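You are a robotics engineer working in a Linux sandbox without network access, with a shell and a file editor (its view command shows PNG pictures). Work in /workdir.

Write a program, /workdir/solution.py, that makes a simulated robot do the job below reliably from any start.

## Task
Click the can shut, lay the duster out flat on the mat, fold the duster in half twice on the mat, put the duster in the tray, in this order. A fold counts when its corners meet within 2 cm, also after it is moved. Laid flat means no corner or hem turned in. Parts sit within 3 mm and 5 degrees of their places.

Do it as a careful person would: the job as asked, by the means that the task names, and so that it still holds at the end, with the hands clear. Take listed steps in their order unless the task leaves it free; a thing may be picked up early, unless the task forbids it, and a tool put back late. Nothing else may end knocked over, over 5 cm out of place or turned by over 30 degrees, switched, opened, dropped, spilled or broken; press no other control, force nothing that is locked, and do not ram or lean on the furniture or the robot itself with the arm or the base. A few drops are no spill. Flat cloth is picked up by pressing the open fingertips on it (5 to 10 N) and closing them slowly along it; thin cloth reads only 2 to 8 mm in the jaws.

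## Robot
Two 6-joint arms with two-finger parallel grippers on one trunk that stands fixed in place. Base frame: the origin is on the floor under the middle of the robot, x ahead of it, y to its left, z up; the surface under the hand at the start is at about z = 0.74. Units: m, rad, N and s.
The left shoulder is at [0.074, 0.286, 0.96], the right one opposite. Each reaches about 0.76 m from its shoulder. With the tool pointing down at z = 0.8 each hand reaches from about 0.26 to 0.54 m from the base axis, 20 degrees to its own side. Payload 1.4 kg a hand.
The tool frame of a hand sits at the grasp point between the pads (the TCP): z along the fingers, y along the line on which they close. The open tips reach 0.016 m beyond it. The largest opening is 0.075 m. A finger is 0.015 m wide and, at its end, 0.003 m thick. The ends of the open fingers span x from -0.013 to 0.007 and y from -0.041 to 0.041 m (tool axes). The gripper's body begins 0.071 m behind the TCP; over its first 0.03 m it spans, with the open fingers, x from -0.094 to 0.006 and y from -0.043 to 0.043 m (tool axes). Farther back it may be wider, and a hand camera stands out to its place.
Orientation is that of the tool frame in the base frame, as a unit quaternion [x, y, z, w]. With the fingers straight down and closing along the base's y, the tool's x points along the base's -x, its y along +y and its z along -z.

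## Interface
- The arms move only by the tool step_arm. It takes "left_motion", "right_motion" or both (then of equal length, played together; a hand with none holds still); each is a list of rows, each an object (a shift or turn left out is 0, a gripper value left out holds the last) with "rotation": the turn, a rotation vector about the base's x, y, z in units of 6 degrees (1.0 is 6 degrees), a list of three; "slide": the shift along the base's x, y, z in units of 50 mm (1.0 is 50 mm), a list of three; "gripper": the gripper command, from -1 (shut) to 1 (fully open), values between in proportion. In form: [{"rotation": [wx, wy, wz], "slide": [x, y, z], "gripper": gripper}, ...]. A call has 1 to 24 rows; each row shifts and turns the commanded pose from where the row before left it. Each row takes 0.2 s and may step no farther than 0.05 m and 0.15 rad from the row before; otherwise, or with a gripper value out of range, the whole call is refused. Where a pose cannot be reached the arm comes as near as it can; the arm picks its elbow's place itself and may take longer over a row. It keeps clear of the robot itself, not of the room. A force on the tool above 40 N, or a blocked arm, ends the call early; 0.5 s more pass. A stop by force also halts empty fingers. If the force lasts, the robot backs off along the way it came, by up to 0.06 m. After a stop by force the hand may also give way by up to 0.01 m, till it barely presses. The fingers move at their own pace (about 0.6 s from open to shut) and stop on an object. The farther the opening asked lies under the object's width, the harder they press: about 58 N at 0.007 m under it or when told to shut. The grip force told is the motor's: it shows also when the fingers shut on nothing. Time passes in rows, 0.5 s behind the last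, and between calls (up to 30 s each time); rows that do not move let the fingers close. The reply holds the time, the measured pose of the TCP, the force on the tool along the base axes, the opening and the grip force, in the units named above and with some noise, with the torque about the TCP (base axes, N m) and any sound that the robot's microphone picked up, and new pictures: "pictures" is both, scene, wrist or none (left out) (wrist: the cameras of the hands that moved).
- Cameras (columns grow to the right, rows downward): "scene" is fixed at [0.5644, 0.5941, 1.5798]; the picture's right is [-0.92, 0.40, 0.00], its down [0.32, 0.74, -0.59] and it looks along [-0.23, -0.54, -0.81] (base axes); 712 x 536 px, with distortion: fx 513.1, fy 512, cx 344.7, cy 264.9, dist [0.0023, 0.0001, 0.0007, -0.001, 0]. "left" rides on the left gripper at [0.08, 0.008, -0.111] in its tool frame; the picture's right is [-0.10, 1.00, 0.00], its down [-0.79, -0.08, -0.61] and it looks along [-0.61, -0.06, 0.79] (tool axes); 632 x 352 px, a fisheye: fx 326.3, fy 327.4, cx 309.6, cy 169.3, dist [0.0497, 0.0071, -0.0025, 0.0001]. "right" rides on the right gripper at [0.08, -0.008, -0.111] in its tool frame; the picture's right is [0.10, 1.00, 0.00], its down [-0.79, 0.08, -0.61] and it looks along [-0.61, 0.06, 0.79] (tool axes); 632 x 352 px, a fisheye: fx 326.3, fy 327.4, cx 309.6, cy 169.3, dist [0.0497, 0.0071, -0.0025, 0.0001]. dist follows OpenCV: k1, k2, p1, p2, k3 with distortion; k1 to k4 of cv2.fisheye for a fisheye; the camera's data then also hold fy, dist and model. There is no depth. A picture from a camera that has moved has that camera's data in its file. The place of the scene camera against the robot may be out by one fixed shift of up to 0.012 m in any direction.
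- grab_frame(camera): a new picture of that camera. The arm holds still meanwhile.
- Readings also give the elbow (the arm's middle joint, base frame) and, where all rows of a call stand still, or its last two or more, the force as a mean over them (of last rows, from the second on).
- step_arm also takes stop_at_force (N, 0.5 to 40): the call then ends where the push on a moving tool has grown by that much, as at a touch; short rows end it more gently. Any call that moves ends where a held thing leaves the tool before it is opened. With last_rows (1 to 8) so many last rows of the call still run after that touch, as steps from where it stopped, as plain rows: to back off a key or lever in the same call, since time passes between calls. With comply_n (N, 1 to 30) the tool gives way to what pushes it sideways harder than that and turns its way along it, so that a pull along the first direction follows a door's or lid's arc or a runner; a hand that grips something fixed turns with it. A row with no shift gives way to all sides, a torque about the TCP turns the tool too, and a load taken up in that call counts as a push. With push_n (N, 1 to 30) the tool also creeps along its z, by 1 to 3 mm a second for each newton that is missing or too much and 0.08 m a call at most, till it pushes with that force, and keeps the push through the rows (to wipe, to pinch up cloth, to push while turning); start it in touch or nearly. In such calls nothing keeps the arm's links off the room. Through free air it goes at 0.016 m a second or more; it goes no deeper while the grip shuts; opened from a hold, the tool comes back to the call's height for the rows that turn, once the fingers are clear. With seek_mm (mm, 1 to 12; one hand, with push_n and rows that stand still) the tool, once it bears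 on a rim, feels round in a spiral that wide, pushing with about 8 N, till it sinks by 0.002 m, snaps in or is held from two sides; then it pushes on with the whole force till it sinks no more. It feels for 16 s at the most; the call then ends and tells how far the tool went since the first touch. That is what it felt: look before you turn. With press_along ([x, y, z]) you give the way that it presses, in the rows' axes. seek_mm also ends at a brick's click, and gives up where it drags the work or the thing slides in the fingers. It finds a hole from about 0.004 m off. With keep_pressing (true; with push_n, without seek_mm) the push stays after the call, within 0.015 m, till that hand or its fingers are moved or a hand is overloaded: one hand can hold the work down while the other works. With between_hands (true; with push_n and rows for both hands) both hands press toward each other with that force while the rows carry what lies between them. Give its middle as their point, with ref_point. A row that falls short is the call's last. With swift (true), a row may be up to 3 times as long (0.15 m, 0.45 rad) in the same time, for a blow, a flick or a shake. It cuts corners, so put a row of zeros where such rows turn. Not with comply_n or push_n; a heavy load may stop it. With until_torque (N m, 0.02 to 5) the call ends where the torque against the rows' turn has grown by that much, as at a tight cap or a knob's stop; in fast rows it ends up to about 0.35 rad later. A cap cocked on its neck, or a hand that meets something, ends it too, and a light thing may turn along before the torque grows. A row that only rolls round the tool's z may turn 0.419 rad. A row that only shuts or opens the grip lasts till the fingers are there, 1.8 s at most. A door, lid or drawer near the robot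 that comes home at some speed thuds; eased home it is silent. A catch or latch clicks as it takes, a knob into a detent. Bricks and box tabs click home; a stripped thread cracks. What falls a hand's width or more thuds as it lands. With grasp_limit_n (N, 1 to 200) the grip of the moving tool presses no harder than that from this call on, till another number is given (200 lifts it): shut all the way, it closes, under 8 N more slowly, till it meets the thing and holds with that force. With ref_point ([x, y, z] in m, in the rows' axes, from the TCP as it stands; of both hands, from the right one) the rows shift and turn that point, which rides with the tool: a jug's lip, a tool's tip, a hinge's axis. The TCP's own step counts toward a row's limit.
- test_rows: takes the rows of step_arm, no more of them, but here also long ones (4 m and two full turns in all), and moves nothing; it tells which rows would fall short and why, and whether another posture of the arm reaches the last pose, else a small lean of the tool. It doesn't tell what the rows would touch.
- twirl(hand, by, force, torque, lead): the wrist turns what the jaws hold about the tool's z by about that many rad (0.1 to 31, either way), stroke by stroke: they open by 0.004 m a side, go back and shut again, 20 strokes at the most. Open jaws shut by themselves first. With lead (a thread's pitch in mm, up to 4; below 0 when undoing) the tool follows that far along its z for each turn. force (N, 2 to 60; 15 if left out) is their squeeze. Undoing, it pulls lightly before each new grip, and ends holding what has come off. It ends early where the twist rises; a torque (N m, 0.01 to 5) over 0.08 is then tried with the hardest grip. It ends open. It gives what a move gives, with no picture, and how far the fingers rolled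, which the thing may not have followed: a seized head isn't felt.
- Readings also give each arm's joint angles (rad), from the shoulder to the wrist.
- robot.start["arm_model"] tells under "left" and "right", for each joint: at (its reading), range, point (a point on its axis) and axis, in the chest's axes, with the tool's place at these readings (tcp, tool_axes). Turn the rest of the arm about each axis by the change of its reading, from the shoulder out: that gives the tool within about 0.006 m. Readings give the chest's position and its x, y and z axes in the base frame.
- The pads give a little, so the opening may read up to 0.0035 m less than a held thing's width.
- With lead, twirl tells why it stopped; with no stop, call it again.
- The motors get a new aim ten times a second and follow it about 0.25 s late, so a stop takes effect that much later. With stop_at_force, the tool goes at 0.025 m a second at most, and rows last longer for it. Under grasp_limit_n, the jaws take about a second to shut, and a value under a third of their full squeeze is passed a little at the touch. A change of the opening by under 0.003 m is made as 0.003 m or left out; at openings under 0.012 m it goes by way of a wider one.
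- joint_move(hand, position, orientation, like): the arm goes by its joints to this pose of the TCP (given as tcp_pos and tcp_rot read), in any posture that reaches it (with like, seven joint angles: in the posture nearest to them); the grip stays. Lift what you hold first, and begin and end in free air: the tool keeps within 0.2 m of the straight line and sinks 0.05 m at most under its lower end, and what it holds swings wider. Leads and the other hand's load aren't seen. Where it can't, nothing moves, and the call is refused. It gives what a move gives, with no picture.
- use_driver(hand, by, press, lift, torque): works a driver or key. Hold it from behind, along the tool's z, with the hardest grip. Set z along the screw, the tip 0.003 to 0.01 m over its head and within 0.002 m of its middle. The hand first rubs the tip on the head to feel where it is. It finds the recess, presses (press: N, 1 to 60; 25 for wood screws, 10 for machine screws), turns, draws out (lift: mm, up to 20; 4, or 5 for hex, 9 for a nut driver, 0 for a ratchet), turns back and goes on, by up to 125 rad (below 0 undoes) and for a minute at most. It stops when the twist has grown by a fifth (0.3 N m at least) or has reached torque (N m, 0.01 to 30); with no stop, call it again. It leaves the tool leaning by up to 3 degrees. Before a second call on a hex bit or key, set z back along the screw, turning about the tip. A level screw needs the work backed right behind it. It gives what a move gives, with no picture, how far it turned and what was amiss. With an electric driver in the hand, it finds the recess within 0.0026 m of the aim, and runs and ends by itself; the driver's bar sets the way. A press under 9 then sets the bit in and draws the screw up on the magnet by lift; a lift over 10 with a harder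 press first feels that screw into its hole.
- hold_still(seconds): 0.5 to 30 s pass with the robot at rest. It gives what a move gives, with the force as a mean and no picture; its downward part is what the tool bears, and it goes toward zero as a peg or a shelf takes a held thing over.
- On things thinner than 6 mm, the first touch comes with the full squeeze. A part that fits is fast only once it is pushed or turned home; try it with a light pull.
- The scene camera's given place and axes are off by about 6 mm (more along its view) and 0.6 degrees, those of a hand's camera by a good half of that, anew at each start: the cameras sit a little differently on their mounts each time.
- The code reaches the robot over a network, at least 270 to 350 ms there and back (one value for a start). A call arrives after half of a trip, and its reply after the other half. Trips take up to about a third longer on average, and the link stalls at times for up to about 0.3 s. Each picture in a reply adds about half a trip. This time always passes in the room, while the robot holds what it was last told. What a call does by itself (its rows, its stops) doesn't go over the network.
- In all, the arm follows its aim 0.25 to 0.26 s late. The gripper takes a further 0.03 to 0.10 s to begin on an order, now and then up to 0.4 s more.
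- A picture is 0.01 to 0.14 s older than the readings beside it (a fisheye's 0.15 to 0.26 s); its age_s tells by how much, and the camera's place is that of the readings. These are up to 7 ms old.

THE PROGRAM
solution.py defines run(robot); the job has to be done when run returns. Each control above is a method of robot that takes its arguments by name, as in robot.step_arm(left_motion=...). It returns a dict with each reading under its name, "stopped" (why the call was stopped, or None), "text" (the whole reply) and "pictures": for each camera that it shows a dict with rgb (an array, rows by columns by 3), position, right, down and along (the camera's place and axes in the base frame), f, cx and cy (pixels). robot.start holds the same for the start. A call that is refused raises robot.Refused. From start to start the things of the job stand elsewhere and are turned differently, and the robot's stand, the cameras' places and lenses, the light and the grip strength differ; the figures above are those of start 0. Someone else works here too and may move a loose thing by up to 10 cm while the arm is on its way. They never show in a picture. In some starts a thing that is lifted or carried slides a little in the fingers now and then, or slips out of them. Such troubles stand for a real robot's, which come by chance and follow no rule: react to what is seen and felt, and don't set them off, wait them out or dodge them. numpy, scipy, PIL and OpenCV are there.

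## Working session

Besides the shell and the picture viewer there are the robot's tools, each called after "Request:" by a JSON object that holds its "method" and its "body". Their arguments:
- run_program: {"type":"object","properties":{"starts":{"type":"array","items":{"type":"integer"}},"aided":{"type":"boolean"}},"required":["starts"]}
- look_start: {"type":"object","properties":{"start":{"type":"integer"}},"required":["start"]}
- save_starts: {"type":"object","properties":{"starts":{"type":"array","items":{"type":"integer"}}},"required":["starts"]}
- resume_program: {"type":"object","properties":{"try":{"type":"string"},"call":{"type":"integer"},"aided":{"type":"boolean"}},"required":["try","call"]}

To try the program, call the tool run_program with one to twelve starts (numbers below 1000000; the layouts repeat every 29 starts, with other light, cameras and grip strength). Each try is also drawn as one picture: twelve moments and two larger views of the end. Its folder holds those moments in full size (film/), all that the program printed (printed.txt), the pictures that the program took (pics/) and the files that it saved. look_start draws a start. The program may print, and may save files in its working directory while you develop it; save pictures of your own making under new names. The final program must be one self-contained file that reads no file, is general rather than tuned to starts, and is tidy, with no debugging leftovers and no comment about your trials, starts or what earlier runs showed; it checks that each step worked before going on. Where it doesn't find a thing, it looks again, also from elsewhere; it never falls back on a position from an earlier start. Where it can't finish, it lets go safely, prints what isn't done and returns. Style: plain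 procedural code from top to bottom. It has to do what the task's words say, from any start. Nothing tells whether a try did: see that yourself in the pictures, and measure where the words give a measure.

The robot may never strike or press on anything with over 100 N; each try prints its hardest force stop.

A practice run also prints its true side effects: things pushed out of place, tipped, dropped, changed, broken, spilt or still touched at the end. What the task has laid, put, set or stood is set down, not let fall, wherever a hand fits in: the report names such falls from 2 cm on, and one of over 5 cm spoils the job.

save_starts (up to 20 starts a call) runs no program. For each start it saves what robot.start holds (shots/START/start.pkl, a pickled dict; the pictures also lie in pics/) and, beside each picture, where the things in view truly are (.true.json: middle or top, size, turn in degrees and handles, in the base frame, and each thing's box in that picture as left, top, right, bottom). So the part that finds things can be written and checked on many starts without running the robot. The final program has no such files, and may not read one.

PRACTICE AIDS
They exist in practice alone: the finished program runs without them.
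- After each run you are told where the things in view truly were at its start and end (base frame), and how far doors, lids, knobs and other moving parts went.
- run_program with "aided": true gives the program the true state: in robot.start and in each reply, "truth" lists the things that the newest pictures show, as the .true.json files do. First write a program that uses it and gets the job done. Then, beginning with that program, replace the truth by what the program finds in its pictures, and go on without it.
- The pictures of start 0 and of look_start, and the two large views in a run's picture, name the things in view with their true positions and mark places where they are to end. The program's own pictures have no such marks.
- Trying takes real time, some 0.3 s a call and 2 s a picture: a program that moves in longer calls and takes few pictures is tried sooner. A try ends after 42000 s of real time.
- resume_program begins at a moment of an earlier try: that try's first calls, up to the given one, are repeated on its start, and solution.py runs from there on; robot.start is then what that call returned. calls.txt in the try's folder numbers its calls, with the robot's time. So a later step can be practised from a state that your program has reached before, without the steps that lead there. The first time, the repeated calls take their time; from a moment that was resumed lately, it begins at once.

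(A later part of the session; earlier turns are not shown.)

```bash
cd /workdir/dev; cat core.py things.py tray.py
```

```text
import cv2
import numpy as np
from scipy.optimize import least_squares
from scipy.spatial.transform import Rotation

HANDS = ("left", "right")
SIDE = {"left": 1.0, "right": -1.0}
OTHER = {"left": "right", "right": "left"}
UP = np.array([0.0, 0.0, 1.0])
TABLE = 0.74
OPEN = 0.075
DOWN_TOOL = np.diag([-1.0, 1.0, -1.0])
TIP = np.array([0.003, 0.0, 0.016])
ERROR_TERMS = 24

S = {}


# ---------------------------------------------------------------- geometry

def unit(v):
    v = np.asarray(v, float)
    return v / (np.linalg.norm(v) + 1e-12)


def length(v):
    return float(np.linalg.norm(v))


def rot(v):
    return cv2.Rodrigues(np.asarray(v, float))[0]


def rotvec(R):
    return Rotation.from_matrix(R).as_rotvec()


def heading(v):
    return float(np.degrees(np.arctan2(v[1], v[0])))


def direction(degrees):
    return np.array([np.cos(np.radians(degrees)), np.sin(np.radians(degrees))])


def wrap(degrees, period=360.0):
    return (degrees + period / 2) % period - period / 2


def above(xy, level):
    return np.array([xy[0], xy[1], TABLE + level])


# ---------------------------------------------------------------- arm model

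def tool(yaw, pitch=0.0):
    """Fingers down, turned by yaw and leaning forward by pitch (degrees)."""
    return rot([0, 0, np.radians(yaw)]) @ rot([0, -np.radians(pitch), 0]) @ DOWN_TOOL


def shoulder(hand):
    return np.array([0.06, 0.3 * SIDE[hand], 0.96])


def arm_chain(hand, p, R):
    """Joint points and axes for a TCP pose, and how far it is from the arm's limits."""
    upper, fore = 0.264, 0.2523
    wrist = p - 0.044 * R[:, 0] - 0.1663 * R[:, 2]
    w = wrist - shoulder(hand)
    Z = rot([0, 0, np.arctan2(w[1], w[0])])
    M = Z.T @ R @ DOWN_TOOL
    pitch, side, roll = np.arctan2(M[0, 2], M[2, 2]), -np.arcsin(np.clip(M[1, 2], -1, 1)), np.arctan2(M[1, 0], M[1, 1])
    x, z = np.hypot(w[0], w[1]) - 0.02 + 0.074 * np.sin(pitch), w[2] + 0.074 * np.cos(pitch)
    span = np.hypot(x, z)
    bend = np.arccos(np.clip((span ** 2 - upper ** 2 - fore ** 2) / (2 * upper * fore), -1, 1))
    lift = np.arctan2(x, z) - np.arctan2(fore * np.sin(bend), upper + fore * np.cos(bend))
    elbow = bend + 0.2402
    room = min((upper + fore - span) * 8, 3.054 - elbow, 1.536 - abs(pitch + np.pi - lift - elbow),
               1.536 - abs(side), 2.059 - abs(roll), lift + 1.2)
    P = Z @ rot([0, pitch, 0])
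    top = shoulder(hand) + 0.02 * Z[:, 0]
    points = [shoulder(hand), top, top + upper * Z @ [np.sin(lift), 0, np.cos(lift)], wrist + 0.074 * P[:, 2], wrist, wrist]
    return np.array(points), np.array([UP, Z[:, 1], Z[:, 1], Z[:, 1], P[:, 0], R[:, 2]]), room


def error_basis(hand, p, R):
    """Turn and shift of the tool for each kind of error: joint zeros, mounts, sag and link lengths."""
    points, axes, _ = arm_chain(hand, p, R)
    joint = np.c_[axes, np.cross(axes, p - points)]
    load = np.sum(axes * np.cross(p - 0.04 * R[:, 0] - 0.13 * R[:, 2] - points, -UP), axis=1)
    eye, none = np.eye(3), np.zeros((3, 3))
    links = np.diff(points[1:5], axis=0)
    return np.vstack([0.03 * joint,
                      0.012 * np.c_[eye, np.cross(eye, p - points[0])][:2], 0.007 * np.c_[none, eye],
                      0.008 * np.c_[R.T, none], 0.005 * np.c_[none, R.T],
                      0.1 * (joint * load[:, None])[1:5],
                      0.003 * np.c_[none, links / np.linalg.norm(links, axis=1, keepdims=True)]]).T


def read_pose(hand, reply=None):
    reply = reply or S["reply"]
    return np.array(reply[hand + "_tcp_pos"], float), Rotation.from_quat(reply[hand + "_tcp_rot"]).as_matrix()


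def to_true(hand, p, R):
    """Where the fingertips truly are when the arm reads this pose."""
    e = error_basis(hand, p, R) @ S["error"][hand]
    R = rot(e[:3]) @ R
    return p + e[3:] + R @ (TIP + S["tip"][hand]), R


def to_read(hand, tip, R):
    p, Q = tip - R @ TIP, R
    for _ in range(3):
        e = error_basis(hand, p, Q) @ S["error"][hand]
        p, Q = tip - e[3:] - R @ (TIP + S["tip"][hand]), rot(-e[:3]) @ R
    return p, Q


def pose(hand):
    return to_true(hand, *read_pose(hand))


def aim(hand):
    return to_true(hand, *S["aim"][hand])


def hand_points(tip, R, width):
    """Points on the fingers, the gripper's body and, last, the camera."""
    fingers = [(x, side * (width / 2 + 0.003 + 0.27 * s), -s) for s in (0, 0.015, 0.03, 0.05, 0.07) for side in (-1, 1)
               for x in (0.004, -0.006 - 0.45 * s, -0.016 - 0.9 * s)]
    body = [(x, y, -s) for x in (0.005, -0.045, -0.097) for y in (-0.05, 0, 0.05) for s in (0.087, 0.13, 0.18)]
    return tip + np.array(fingers + body + [(0.04, 0, -0.135), (0.08, 0, -0.121)]) @ R.T


def clearance(points, posts):
    """The least distance from points to upright posts given by their tops."""
    d = points[:, None] - posts[None]
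    d[..., 2] = np.maximum(d[..., 2], 0)
    return float(np.sqrt((d ** 2).sum(2).min())) if len(posts) else 1.0


def margin(hand, tip, R):
    """How easily a pose is reached: below 0 not at all, from 0.2 on freely. The robot's own beam and post count."""
    p, Q = to_read(hand, np.asarray(tip, float), R)
    points = hand_points(p + Q @ TIP, Q, OPEN)
    beam = np.maximum(points[:, 0] - 0.172, points[:, 2] - 0.86).min()
    post = length((points[-1] - shoulder(hand))[:2]) - 0.095
    return min(arm_chain(hand, p, Q)[2], 16 * beam, 16 * post)


def easiest(hand, tip, turns):
    """The first of these turns that the arm reaches with ease, or else the best."""
    tip, best = np.asarray(tip, float), None
    for R in turns:
        room = min(margin(hand, tip, R), 0.2)
        if best is None or room > best[0]:
            best = room, R
        if room >= 0.2:
            break
    return tip, best[1]


def posed(hand, tip, yaw, lean=0.0, most=35.0):
    """A pose at this point with both fingertips level, leaning as nearly as it can by lean."""
    return easiest(hand, tip, (tool(yaw, pitch) for pitch in sorted(np.arange(-20, most + 0.1, 2.5), key=lambda pitch: abs(pitch - lean))))


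def reaching(hand, tip, R):
    """A pose at this point, turned like R but leaning away from the shoulder as far as the arm needs."""
    outward = heading(tip - shoulder(hand))
    return easiest(hand, tip, (tool(outward, tilt) @ tool(outward).T @ R for tilt in np.arange(0, 70, 2.5)))


# ---------------------------------------------------------------- motion

def line(hand, start, goal, step=0.03, rows=None):
    """Poses along a straight way; the wrist rolls the way round that it can."""
    (p0, R0), (p1, R1) = start, goal
    y0, y1 = (heading(p - shoulder(hand)) + wrap(heading(R[:, 1]) - 90 - heading(p - shoulder(hand))) for p, R in (start, goal))
    L0, L1 = tool(y0).T @ R0, tool(y1).T @ R1
    lean = rotvec(L1 @ L0.T)
    rows = rows or max(1, int(np.ceil(max(length(p1 - p0) / step, np.hypot(length(lean), np.radians(y1 - y0)) / 0.13))))
    return [(p0 + (p1 - p0) * t, tool(y0 + (y1 - y0) * t) @ rot(lean * t) @ L0) for t in np.arange(1, rows + 1) / rows]


def next_row(hand, goal):
    """The row that leads to a pose (None: the last one). Friction holds each joint back, so each is sent a little farther."""
    (p0, R0), (sent, turned) = S["aim"][hand], S["sent"][hand]
    p, R = S["aim"][hand] = (p0, R0) if goal is None else to_read(hand, *goal)
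    points, axes, _ = arm_chain(hand, p, R)
    J = np.c_[axes, np.cross(axes, p - points)].T
    turning = np.linalg.lstsq(J, np.r_[rotvec(R @ R0.T), p - p0], rcond=1e-3)[0]
    slack = np.array([0.004, 0.047 * length((points[4] - points[0])[:2]), 0.012, 0.01, 0.01, 0.01])
    S["lead"][hand] = np.clip(S["lead"][hand] + 6 * (turning - np.clip(turning, -0.001, 0.001)), -slack, slack)
    lead = J @ S["lead"][hand]
    slide, turn = p + lead[3:] - sent, rotvec(rot(lead[:3]) @ R @ turned.T)
    share = 1 / max(1, length(slide) / 0.0495, length(turn) / 0.148)
    S["sent"][hand] = sent + share * slide, rot(share * turn) @ turned
    return {"slide": (share * slide / 0.05).tolist(), "rotation": (share * turn / np.radians(6)).tolist()}


def restart(hand):
    """Go on from the pose that the arm reads."""
    S["aim"][hand], S["sent"][hand], S["lead"][hand], S["pressed"][hand] = read_pose(hand), read_pose(hand), np.zeros(6), np.inf


def rebase(hand, change):
    """Take it that the arm's aim has moved unseen, as it does in pressing."""
    for key in ("aim", "sent"):
        S[key][hand] = S[key][hand][0] + change, S[key][hand][1]


def play(paths, widths=None, **options):
    """Send true fingertip poses, one a row (None holds still), with the openings wanted in each row."""
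    widths, count = widths or {}, max(len(path) for path in paths.values())
    for first in range(0, count, 24):
        motions, last = {}, min(count, first + 24)
        for hand, path in paths.items():
            rows = motions[hand + "_motion"] = [next_row(hand, path[k] if k < len(path) else None) for k in range(first, last)]
            for row, width in zip(rows, np.atleast_1d(widths.get(hand, []))[first:]):
                row["gripper"] = float(np.clip(2 * width / OPEN - 1, -1, 1))
        S["reply"] = S["robot"].step_arm(**motions, **{k: v for k, v in options.items() if k != "pictures" or last == count})
        S["heard"] += str(S["reply"].get("heard") or "")
        cut_short = S["reply"]["stopped"] or "hand out of reach" in S["reply"]["text"]
        for hand in paths:
            z, aimed = read_pose(hand)[0][2], S["aim"][hand][0][2]
            if cut_short:
                restart(hand)
            elif "push_n" in options:
                rebase(hand, (z - options["push_n"] / 500 - aimed) * UP)
                S["pressed"][hand] = z
            elif z > S["pressed"][hand] + 0.006:
                rebase(hand, (z - aimed) * UP)
                S["pressed"][hand] = np.inf
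        if cut_short:
            return False
    return True


def move(goals, step=0.04, widths=None, rest=0, **options):
    """Straight lines to the goals, all hands arriving together."""
    starts = {hand: aim(hand) for hand in goals}
    rows = max(len(line(hand, starts[hand], goals[hand], step)) for hand in goals)
    return play({hand: line(hand, starts[hand], goals[hand], rows=rows) + [None] * rest for hand in goals}, widths, **options)


def shift(hands, offset, step=0.03, **options):
    return move({hand: (aim(hand)[0] + offset, aim(hand)[1]) for hand in hands}, step, **options)


def grip(hands, widths, **options):
    return play({hand: [None] * len(widths) for hand in hands}, {hand: widths for hand in hands}, **options)


def press(hands, width, rows, **options):
    """Press the fingertips down. The first row takes up the joints' slack, or the tips would slide outward."""
    return play({hand: [(aim(hand)[0] - 0.005 * UP, aim(hand)[1])] + [None] * rows for hand in hands}, {hand: width for hand in hands}, **options)


def opening(hand):
    return S["reply"][hand + "_opening"]


def height(hand):
    return pose(hand)[0][2] - TABLE


def blocked(hand):
    """Whether something holds the hand up."""
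    return aim(hand)[0][2] - pose(hand)[0][2] < -0.022 or S["reply"][hand + "_wrist_force"][2] > 16


def settle(goals, tolerance=0.002, tries=3, loose=0.008):
    """Correct the hands till they read at these poses."""
    def worst():
        return max(length(p - pose(hand)[0]) + 0.06 * length(rotvec(R @ pose(hand)[1].T)) for hand, (p, R) in goals.items())

    for _ in range(tries):
        if not tolerance < worst() < 0.045 or any(map(blocked, goals)):
            break
        if not move({hand: (aim(hand)[0] + p - pose(hand)[0], R @ pose(hand)[1].T @ aim(hand)[1]) for hand, (p, R) in goals.items()}, 0.012, rest=1):
            return False
    with open("settle.txt", "a") as out: out.write("%s %d %.1f %.1f\n" % (sys._getframe(1).f_code.co_name, _, worst() * 1000, tolerance * 1000)) #dbg
    return worst() < loose


def lower(hand, p, R, **options):
    """Come down the last few centimetres onto a point, straight from above."""
    return (margin(hand, p, R) > 0.05 and move({hand: (p + 0.02 * UP, R)}, 0.015, rest=1, **options)
            and settle({hand: (p + 0.018 * UP, R)}, 0.006, 2, loose=0.015) and not blocked(hand)
            and shift([hand], p + 0.002 * UP - pose(hand)[0], 0.006, rest=1) and settle({hand: (p, R)}))


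def travel(goals, level=0.12, widths=None, **options):
    """Go to the goals over the top of everything on the table."""
    paths = {}
    for hand, (p, R) in goals.items():
        here = aim(hand)
        rise, over = (reaching(hand, above(q, level), Q) if q[2] < TABLE + level - 0.01 else (q, Q) for q, Q in (here, (p, R)))
        paths[hand] = line(hand, here, rise, 0.035) + line(hand, rise, over, 0.045) + line(hand, over, (p, R), 0.025) + [None] * 2
    arrived = play(paths, widths, **options)
    for hand in goals:
        off = read_pose(hand)[0] - S["aim"][hand][0]
        if length(off) > 0.012:
            rebase(hand, off)
    return arrived


def shut(hands, rows=3, **options):
    """Close the fingers; true if each hand then holds something."""
    grip(hands, list(np.linspace(max(map(opening, hands)), 0, rows + 1)[1:]), **options)
    for _ in range(3):
        if S["reply"]["stopped"]:
            grip(hands, [0], **options)
    return holding(hands)


def holding(hands):
    return all(0.0003 < opening(hand) < 0.018 for hand in hands)


# ---------------------------------------------------------------- cameras

def lens(cam):
    return np.array([cam["f"], cam.get("fy", cam["f"])]), np.array([cam["cx"], cam["cy"]]), np.array(cam.get("dist", [0.0] * 5), float)


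def rays(cam, pixels):
    """Unit rays through pixels, in the camera's own axes."""
    f, centre, dist = lens(cam)
    m = (np.asarray(pixels, float).reshape(-1, 2) - centre) / f
    if cam.get("model") == "fisheye":
        bent = angle = np.linalg.norm(m, axis=1) + 1e-9
        for _ in range(6):
            angle = bent / np.polyval(np.r_[dist[3::-1], 1], angle ** 2)
        return np.c_[m * (np.sin(angle) / bent)[:, None], np.cos(angle)]
    d = np.c_[cv2.undistortPoints(m[:, None], np.eye(3), dist)[:, 0], np.ones(len(m))] if len(m) else np.zeros((0, 3))
    return d / np.linalg.norm(d, axis=1, keepdims=True)


def pixels_of(cam, d):
    """Pixels of directions given in the camera's own axes."""
    f, centre, dist = lens(cam)
    if cam.get("model") == "fisheye":
        r = np.hypot(d[:, 0], d[:, 1]) + 1e-12
        angle = np.minimum(np.arctan2(r, d[:, 2]), 1.6)
        return d[:, :2] * (angle * np.polyval(np.r_[dist[3::-1], 1], angle ** 2) / r)[:, None] * f + centre
    x, y = np.clip(d[:, :2] / np.maximum(d[:, 2:], 1e-3), -2, 2).T
    r2 = x * x + y * y
    k = 1 + dist[0] * r2 + dist[1] * r2 ** 2 + dist[4] * r2 ** 3
    return np.c_[x * k + 2 * dist[2] * x * y + dist[3] * (r2 + 2 * x * x),
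                 y * k + 2 * dist[3] * x * y + dist[2] * (r2 + 2 * y * y)] * f + centre


def camera_pose(view, e=None):
    """The camera's true place and axes."""
    if e is None:
        e = view["basis"] @ S["error"][view["name"]]
< truncated lines 360-494 >
... (x - np.r_[S["mat_seen"], np.zeros(len(x) - 5)])
        for view in S["edges"]:
            local = np.r_[view["basis"] @ S["error"][view["name"]], S["mat"]]
            r, sides = edge_misfit(view, local)
            J = np.array([edge_misfit(view, local + 1e-5 * e, sides)[0] - r for e in np.eye(11)]).T / 1e-5
            A = np.zeros((len(r), len(x)))
            A[:, :5], A[:, spans[view["name"]]] = J[:, 6:], J[:, :6] @ view["basis"]
            w = (2.0 if view["name"] == "scene" else 0.25) / (1 + (r / scale) ** 2)
            H, g = H + A.T @ (A * w[:, None]), g + A.T @ (w * r)
        x -= np.linalg.solve(H, g)
        S["mat"] = x[:5]
        S["error"] = {name: x[span] for name, span in spans.items()}


def remember_edges(view):
    edge = mat_pixels(view)
    if len(edge) >= 40:
        edge = edge[np.linspace(0, len(edge) - 1, 200 if view["name"] == "scene" else 48).astype(int)]
        S["edges"].append(dict({k: view[k] for k in ("name", "position", "axes", "pivot", "basis", "f")}, edge=rays(view, edge)))


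def views(learn=True):
    """The pictures of the last reply; the mat's edges in them refine the calibration."""
    found = {name: make_view(name, S["reply"], picture) for name, picture in S["reply"].get("pictures", {}).items()}
    if learn:
        for name in HANDS:
            if name in found:
                remember_edges(found[name])
        calibrate()
    return found


def parked(hand, swing=0.0):
    """The hand's pose at rest, swung outward round the shoulder by so many degrees."""
    Z = rot([0, 0, np.radians(swing * SIDE[hand])])
    return shoulder(hand) + Z @ [0.16, 0.11 * SIDE[hand], 0.01], Z @ tool(20 * SIDE[hand])


def in_sight(hand, swing):
    """How many points of a parked arm stand between the scene camera and the work."""
    eye = np.array(S["robot"].start["pictures"]["scene"]["position"])
    sights = np.vstack([hand_points(*parked(hand, swing), OPEN), arm_chain(hand, *parked(hand, swing))[0][2:]]) - eye
    shadows = eye[:2] + sights[:, :2] * (TABLE - eye[2]) / np.minimum(sights[:, 2:], -0.01)
    return np.all(np.abs(shadows - [0.42, 0.1]) < [0.24, 0.4], axis=1).sum()


def picture_of(name):
    return make_view(name, S["reply"], S["robot"].grab_frame(camera=name)["pictures"][name])


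def look():
    """A new scene picture; a parked arm that would hide the work swings aside for it."""
    arcs = {}
    for hand in HANDS:
        swing = min(range(0, 106, 15), key=lambda swing: in_sight(hand, swing) + swing / 8)
        if swing and length(aim(hand)[0] - parked(hand)[0]) < 0.05:
            arcs[hand] = [parked(hand, angle) for angle in range(0, swing + 1, 5)]
    if arcs:
        play({hand: arc + [None] * 2 for hand, arc in arcs.items()})
    view = picture_of("scene")
    if arcs:
        play({hand: arc[::-1] for hand, arc in arcs.items()})
    return view


def find_fingertips(hand, shots):
    """How far the fingertips lie from where the hand's camera expects them."""
    view = shots[0]
    bright = np.max([2.5 * np.exp(v["log"].max(2)) - 1.5 * np.exp(v["log"].min(2)) for v in shots], axis=0)

    def expected(offset):
        tips = view["pivot"] + (offset + [[0.0065, -0.0388, 0.0135], [0.0065, 0.0388, 0.0135]]) @ view["tool"].T
        return pixels_of(view, (tips - view["position"]) @ view["axes"])

    seen = []
    for u, v in np.round(expected(np.zeros(3))).astype(int):
        patch = cv2.resize(bright[v - 30:v + 45, u - 30:u + 30], None, fx=4, fy=4, interpolation=cv2.INTER_LINEAR)
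        dark = blobs(patch < 0.6 * np.percentile(patch, 5) + 0.4 * np.percentile(patch, 50), 1000)
        if not dark or dark[0][0].any():
            return np.zeros(3)
        rows, columns = np.nonzero(dark[0])
        seen.append([u - 30.4 + columns[rows < rows.min() + 8].mean() / 4, v - 30.4 + rows.min() / 4])
    fit = least_squares(lambda d: np.r_[(expected(d) - seen).ravel(), d / 0.008], np.zeros(3))
    return fit.x if length(fit.x) < 0.015 else np.zeros(3)


def begin(robot):
    S.clear()
    S.update(robot=robot, done=0, reply=robot.start, edges=[], white={}, heard="", aim={}, sent={}, lead={}, pressed={},
             tip={hand: np.zeros(3) for hand in HANDS},
             error={"scene": np.zeros(6), "left": np.zeros(ERROR_TERMS), "right": np.zeros(ERROR_TERMS)})
    for hand in HANDS:
        restart(hand)


def find_mat(view):
    if len(mat_pixels(view)) < 200:
        return False
    points = on_plane(view, outline(blobs(tidy(colour(view["log"], "green"), 7), 1)[0])[0])
    centre, size, turn = cv2.minAreaRect(points.astype(np.float32))
    if abs(wrap(turn, 180)) > 45:
        size = size[::-1]
    S["mat"] = S["mat_seen"] = np.r_[centre, np.radians(wrap(turn, 90)), np.array(size) / 2]
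    remember_edges(view)
    calibrate((30, 10, 3))
    return True


def park(hands=HANDS):
    """Bring the open hands out of the scene camera's way; an arm that is stuck draws back a little first."""
    for _ in range(3):
        if travel({hand: parked(hand) for hand in hands}, widths={hand: OPEN for hand in hands}):
            break
        for hand in hands:
            p, R = pose(hand)
            move({hand: reaching(hand, p + 0.04 * unit(above(shoulder(hand) + [0.25, 0, 0], 0.25) - p), R)})


def survey():
    """Find the mat, then view it with both hands to learn where the arms truly are."""
    park()
    if not find_mat(look()):
        return False
    x, y = S["mat"][:2]
    shots = {hand: [] for hand in HANDS}
    plan = [((-0.20, 0.20, 0.22), 35, 0), ((-0.02, 0.20, 0.13), 75, 10), ((-0.17, 0.13, 0.11), 5, 15), ((-0.10, 0.17, 0.20), 45, 25)]
    for (dx, dy, level), yaw, pitch in plan:
        move({hand: posed(hand, above((max(x + dx, 0.23), y + dy * SIDE[hand]), level), -yaw * SIDE[hand], pitch) for hand in HANDS},
             0.048, rest=2, pictures="wrist")
        for hand, view in views(False).items():
            shots[hand].append(view)
            remember_edges(view)
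    calibrate((40, 20, 10, 5, 3, 1.5, 1.5))
    for hand in HANDS:
        S["tip"][hand] = find_fingertips(hand, shots[hand])
    return True


# ---------------------------------------------------------------- finding things

CAN = {"colour": "wax", "radius": 0.0255, "height": 0.038}
LID = {"colour": "greenish", "radius": 0.0285, "height": 0.012}
TRAY_SIDE, TRAY_HEIGHT = 0.225, 0.03


def ring_mean(image, inner, outer):
    steps = np.arange(-int(outer), int(outer) + 1)
    far = np.hypot(*np.meshgrid(steps, steps))
    kernel = ((far >= inner) & (far <= outer)).astype(np.float32)
    return cv2.filter2D(image.astype(np.float32), -1, kernel / kernel.sum())


def find_disc(view, disc, centre, reach, level=None, beside=(0, 0)):
    """The middle of a round top within reach of one point and clear of another, and how much of its rim shows (0 to 1)."""
    cell = 0.002 if reach > 0.2 else 0.001 if reach > 0.03 else 0.0005
    level, place = level or disc["height"], camera_pose(view)[0]
    grid, log, seen = overhead(view, centre, reach + disc["radius"] + 0.02, level, cell)
    log = cv2.GaussianBlur(log, (0, 0), 0.8)
    toward, drop = (place[:2] - centre[:2]) / cell, disc["height"] / (place[2] - TABLE - level + disc["height"])
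    gx, gy = (cv2.Sobel(log, -1, *order) / (8000 * cell) for order in ((0, 1), (1, 0)))
    radius, score = disc["radius"] / cell, np.zeros(seen.shape, np.float32)
    for angle in range(0, 180, 6):
        c, s = direction(angle)
        edge = np.linalg.norm(c * gx + s * gy, axis=2) - np.linalg.norm(c * gy - s * gx, axis=2)
        edge = (np.clip(edge, 0, None) / (np.abs(edge) + 0.04) * seen).astype(np.float32)
        for spoke in (radius * direction(angle), -radius * direction(angle)):
            foot = reach < 0.03 and (toward - spoke) @ spoke > 0
            rims = [(spoke, 0.4), (spoke + drop * (toward - spoke), 0.6)] if foot else [(spoke, 1.0)]
            for (x, y), weight in rims:
                score += weight / 60 * cv2.warpAffine(edge, np.float32([[1, 0, -y], [0, 1, -x]]), edge.shape)
    paint = colour(log, disc["colour"]) & seen
    score *= (ring_mean(paint, 0, 0.85 * radius) > 0.45) & (np.linalg.norm(grid - centre[:2], axis=2) < reach)
    score *= np.linalg.norm(grid - beside, axis=2) > 0.04
    if disc is CAN:
        score *= 1 - ring_mean(paint, 1.15 * radius, 1.35 * radius)
    best = np.unravel_index(score.argmax(), score.shape)
    near = np.clip(score - 0.85 * score[best], 0, None) * (np.linalg.norm(grid - grid[best], axis=2) < 0.005) + 1e-12
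    return np.tensordot(near, grid, 2) / near.sum(), float(score[best])


def filled(mask):
    """A mask with the holes and bays of its parts filled in."""
    whole = np.zeros(mask.shape, np.uint8)
    for contour in cv2.findContours(mask.astype(np.uint8), cv2.RETR_EXTERNAL, cv2.CHAIN_APPROX_SIMPLE)[0]:
        cv2.fillConvexPoly(whole, cv2.convexHull(contour), 1)
    return whole > 0


def find_tray(view):
    """The tray's middle and turn, or None if the view does not show all of it."""
    cell, centre = 0.002, S["mat"][:2] + [0, 0.25]
    grid, foot, _ = overhead(view, centre, 0.36, 0.002, cell)
    _, rim, seen = overhead(view, centre, 0.36, TRAY_HEIGHT, cell)
    for part in blobs(tidy(filled(colour(foot, "blue")) & filled(colour(rim, "blue") & seen)), 0.01 / cell ** 2):
        middle, size, turn = cv2.minAreaRect(grid[part].astype(np.float32))
        if np.abs(np.array(size) - TRAY_SIDE).max() < 0.022:
            return np.array(middle), wrap(turn, 90)
    return None


def ring(centre, radius, top):
    return np.array([above(centre + radius * direction(a), top) for a in range(0, 360, 15)])


def clutter(view, centre, reach):
    """Posts on the coloured things that lie round a point."""
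    grid, log, seen = overhead(view, centre, reach, 0.005, 0.003)
    mask = tidy((np.ptp(log, axis=2) > 0.45) & (log.max(2) > 4) & ~colour(log, "green") & seen, 2)
    return np.c_[grid[mask], np.where(colour(log, "yellow")[mask], TABLE + 0.06, TABLE + 0.03)][::2]


def hand_view(hand):
    return views()[hand] if hand in S["reply"].get("pictures", {}) else picture_of(hand)


def viewpoint(xy, R, distance):
    return above(xy, 0.0) - distance * R[:, 2] + 0.5 * max(0, distance - 0.06) * R[:, 0]


def hover(hand, xy, R, distance, width=OPEN):
    """Look at a point from this far back along the fingers."""
    travel({hand: reaching(hand, viewpoint(xy, R, distance), R)}, 0.1, {hand: width}, pictures="wrist")
    return hand_view(hand)


def overlook(hand, xy, distance=0.26):
    """Look down on a point from high up, leaning no more than the arm needs."""
    turns = [tool(heading(xy - shoulder(hand)[:2]) + off, pitch) for pitch in range(0, 45, 5) for off in (0, -45, 45, -90, 90)]
    return hover(hand, xy, max(turns, key=lambda R: min(0.2, margin(hand, viewpoint(xy, R, distance), R))), distance)


def search(disc, hand, **options):
    """Find a disc in the scene picture, or else by sweeping the hand's camera over the table."""
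    centre = S["mat"][:2] + [0, -0.2]
    xy, score = find_disc(look(), disc, centre, 0.4, **options)
    for spot in centre + [(-0.08, -0.05), (0.06, -0.05), (-0.08, -0.25), (0.0, 0.12)]:
        if score > 0.35:
            break
        xy, score = find_disc(overlook(hand, spot, 0.2), disc, spot, 0.22, **options)
    return xy if score > 0.35 else None


def search_tray():
    """Find the tray in the scene picture, or else from high above with the left hand's camera."""
    tray = find_tray(look())
    for dx, dy in ((0.0, 0.3), (-0.06, 0.25), (0.06, 0.35)):
        if tray is None:
            tray = find_tray(overlook("left", S["mat"][:2] + [dx, dy]))
    return tray


def tray_posts(middle, turn):
    along = np.linspace(-1, 1, 21)[:, None]
    return np.array([above(xy, TRAY_HEIGHT) for a in turn + np.arange(0, 360, 90)
                     for xy in middle + TRAY_SIDE / 2 * (direction(a) + along * direction(a + 90))])


# ---------------------------------------------------------------- the tray

def wall_grip(tray, wall, along, flip, lean):
    """The hand's pose on one of the tray's walls."""
    middle, turn = tray
    xy = middle + (TRAY_SIDE / 2 - 0.003) * direction(turn + wall) + along * direction(turn + wall + 90)
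    return above(xy, 0.013), tool(turn + wall + flip, lean)


def slide_tray(tray, goal, posts):
    """Slide the tray by one wall; gives the hand's poses at the start and the end, or None."""
    hand = "left"
    goal = goal[0], tray[1] + wrap(goal[1] - tray[1], 90)

    def cost(choice):
        poses = [wall_grip(place, *choice) for place in (tray, goal)]
        return (abs(choice[1]) * 10 + abs(choice[3]) / 20 + 30 * max(0, 0.3 - min(margin(hand, *p) for p in poses))
                + sum(abs(wrap(heading(-R[:, 0]) - heading(p - shoulder(hand)))) / 180 for p, R in poses)
                + 150 * max(0, 0.03 - min(clearance(hand_points(*p, 0.045), posts) for p in poses)))

    choice = min(((wall, along, flip, lean) for wall in (0, 90, 180, 270) for along in (-0.06, 0, 0.06)
                  for flip in (-90, 90) for lean in (0, 10, 20)), key=cost)
    p, R = wall_grip(tray, *choice)
    travel({hand: (p + 0.035 * UP, R)}, widths={hand: 0.045})
    settle({hand: (p + 0.03 * UP, R)}, 0.004)
    if not (shift([hand], -0.028 * UP, 0.005, stop_at_force=8) and settle({hand: (p, R)}, 0.003)):
        return None
    grip([hand], [0], grasp_limit_n=25)
    if not 0.0015 < opening(hand) < 0.012:
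        return None
    before, off = pose(hand), aim(hand)[0] - pose(hand)[0]
    rows = int(max(length(goal[0] - tray[0]) / 0.015, abs(goal[1] - tray[1]) / 4)) + 1
    path = [wall_grip((tray[0] + t * (goal[0] - tray[0]), tray[1] + t * (goal[1] - tray[1])), *choice) for t in np.arange(1, rows + 1) / rows]
    play({hand: [(q + off * UP, Q) for q, Q in path] + [None] * 2})
    settle({hand: path[-1]}, 0.004, 1)
    return before, pose(hand)


def move_tray(goal, posts, tolerance):
    """Bring the tray to a place, looking after each slide. The place that it came from is kept."""
    slid = None
    for attempt in range(5):
        tray = search_tray()
        if tray is None:
            park()
            continue
        if slid and "tray_home" not in S:
            (p0, R0), (p1, R1) = slid
            back = R0 @ R1.T
            S["tray_home"] = p0[:2] + back[:2, :2] @ (tray[0] - p1[:2]), tray[1] + heading(back[:, 0])
        S["tray"], place = tray, goal(tray)
        if length(place[0] - tray[0]) < tolerance and abs(wrap(place[1] - tray[1], 90)) < 6:
            return True
        if attempt < 4:
            slid = slide_tray(tray, place, posts)
            grip(["left"], [0.045] * 2, grasp_limit_n=200)
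            shift(["left"], 0.06 * UP, 0.02)
            park()
    return False


def clear_mat():
    """Slide the tray off the mat, to its left."""
    x, y, turn, _, half = S["mat"]
    return move_tray(lambda tray: (np.array([np.clip(tray[0][0], x - 0.05, 0.5), y + half + 0.145]), np.degrees(turn)), np.zeros((0, 3)), 0.015)
```

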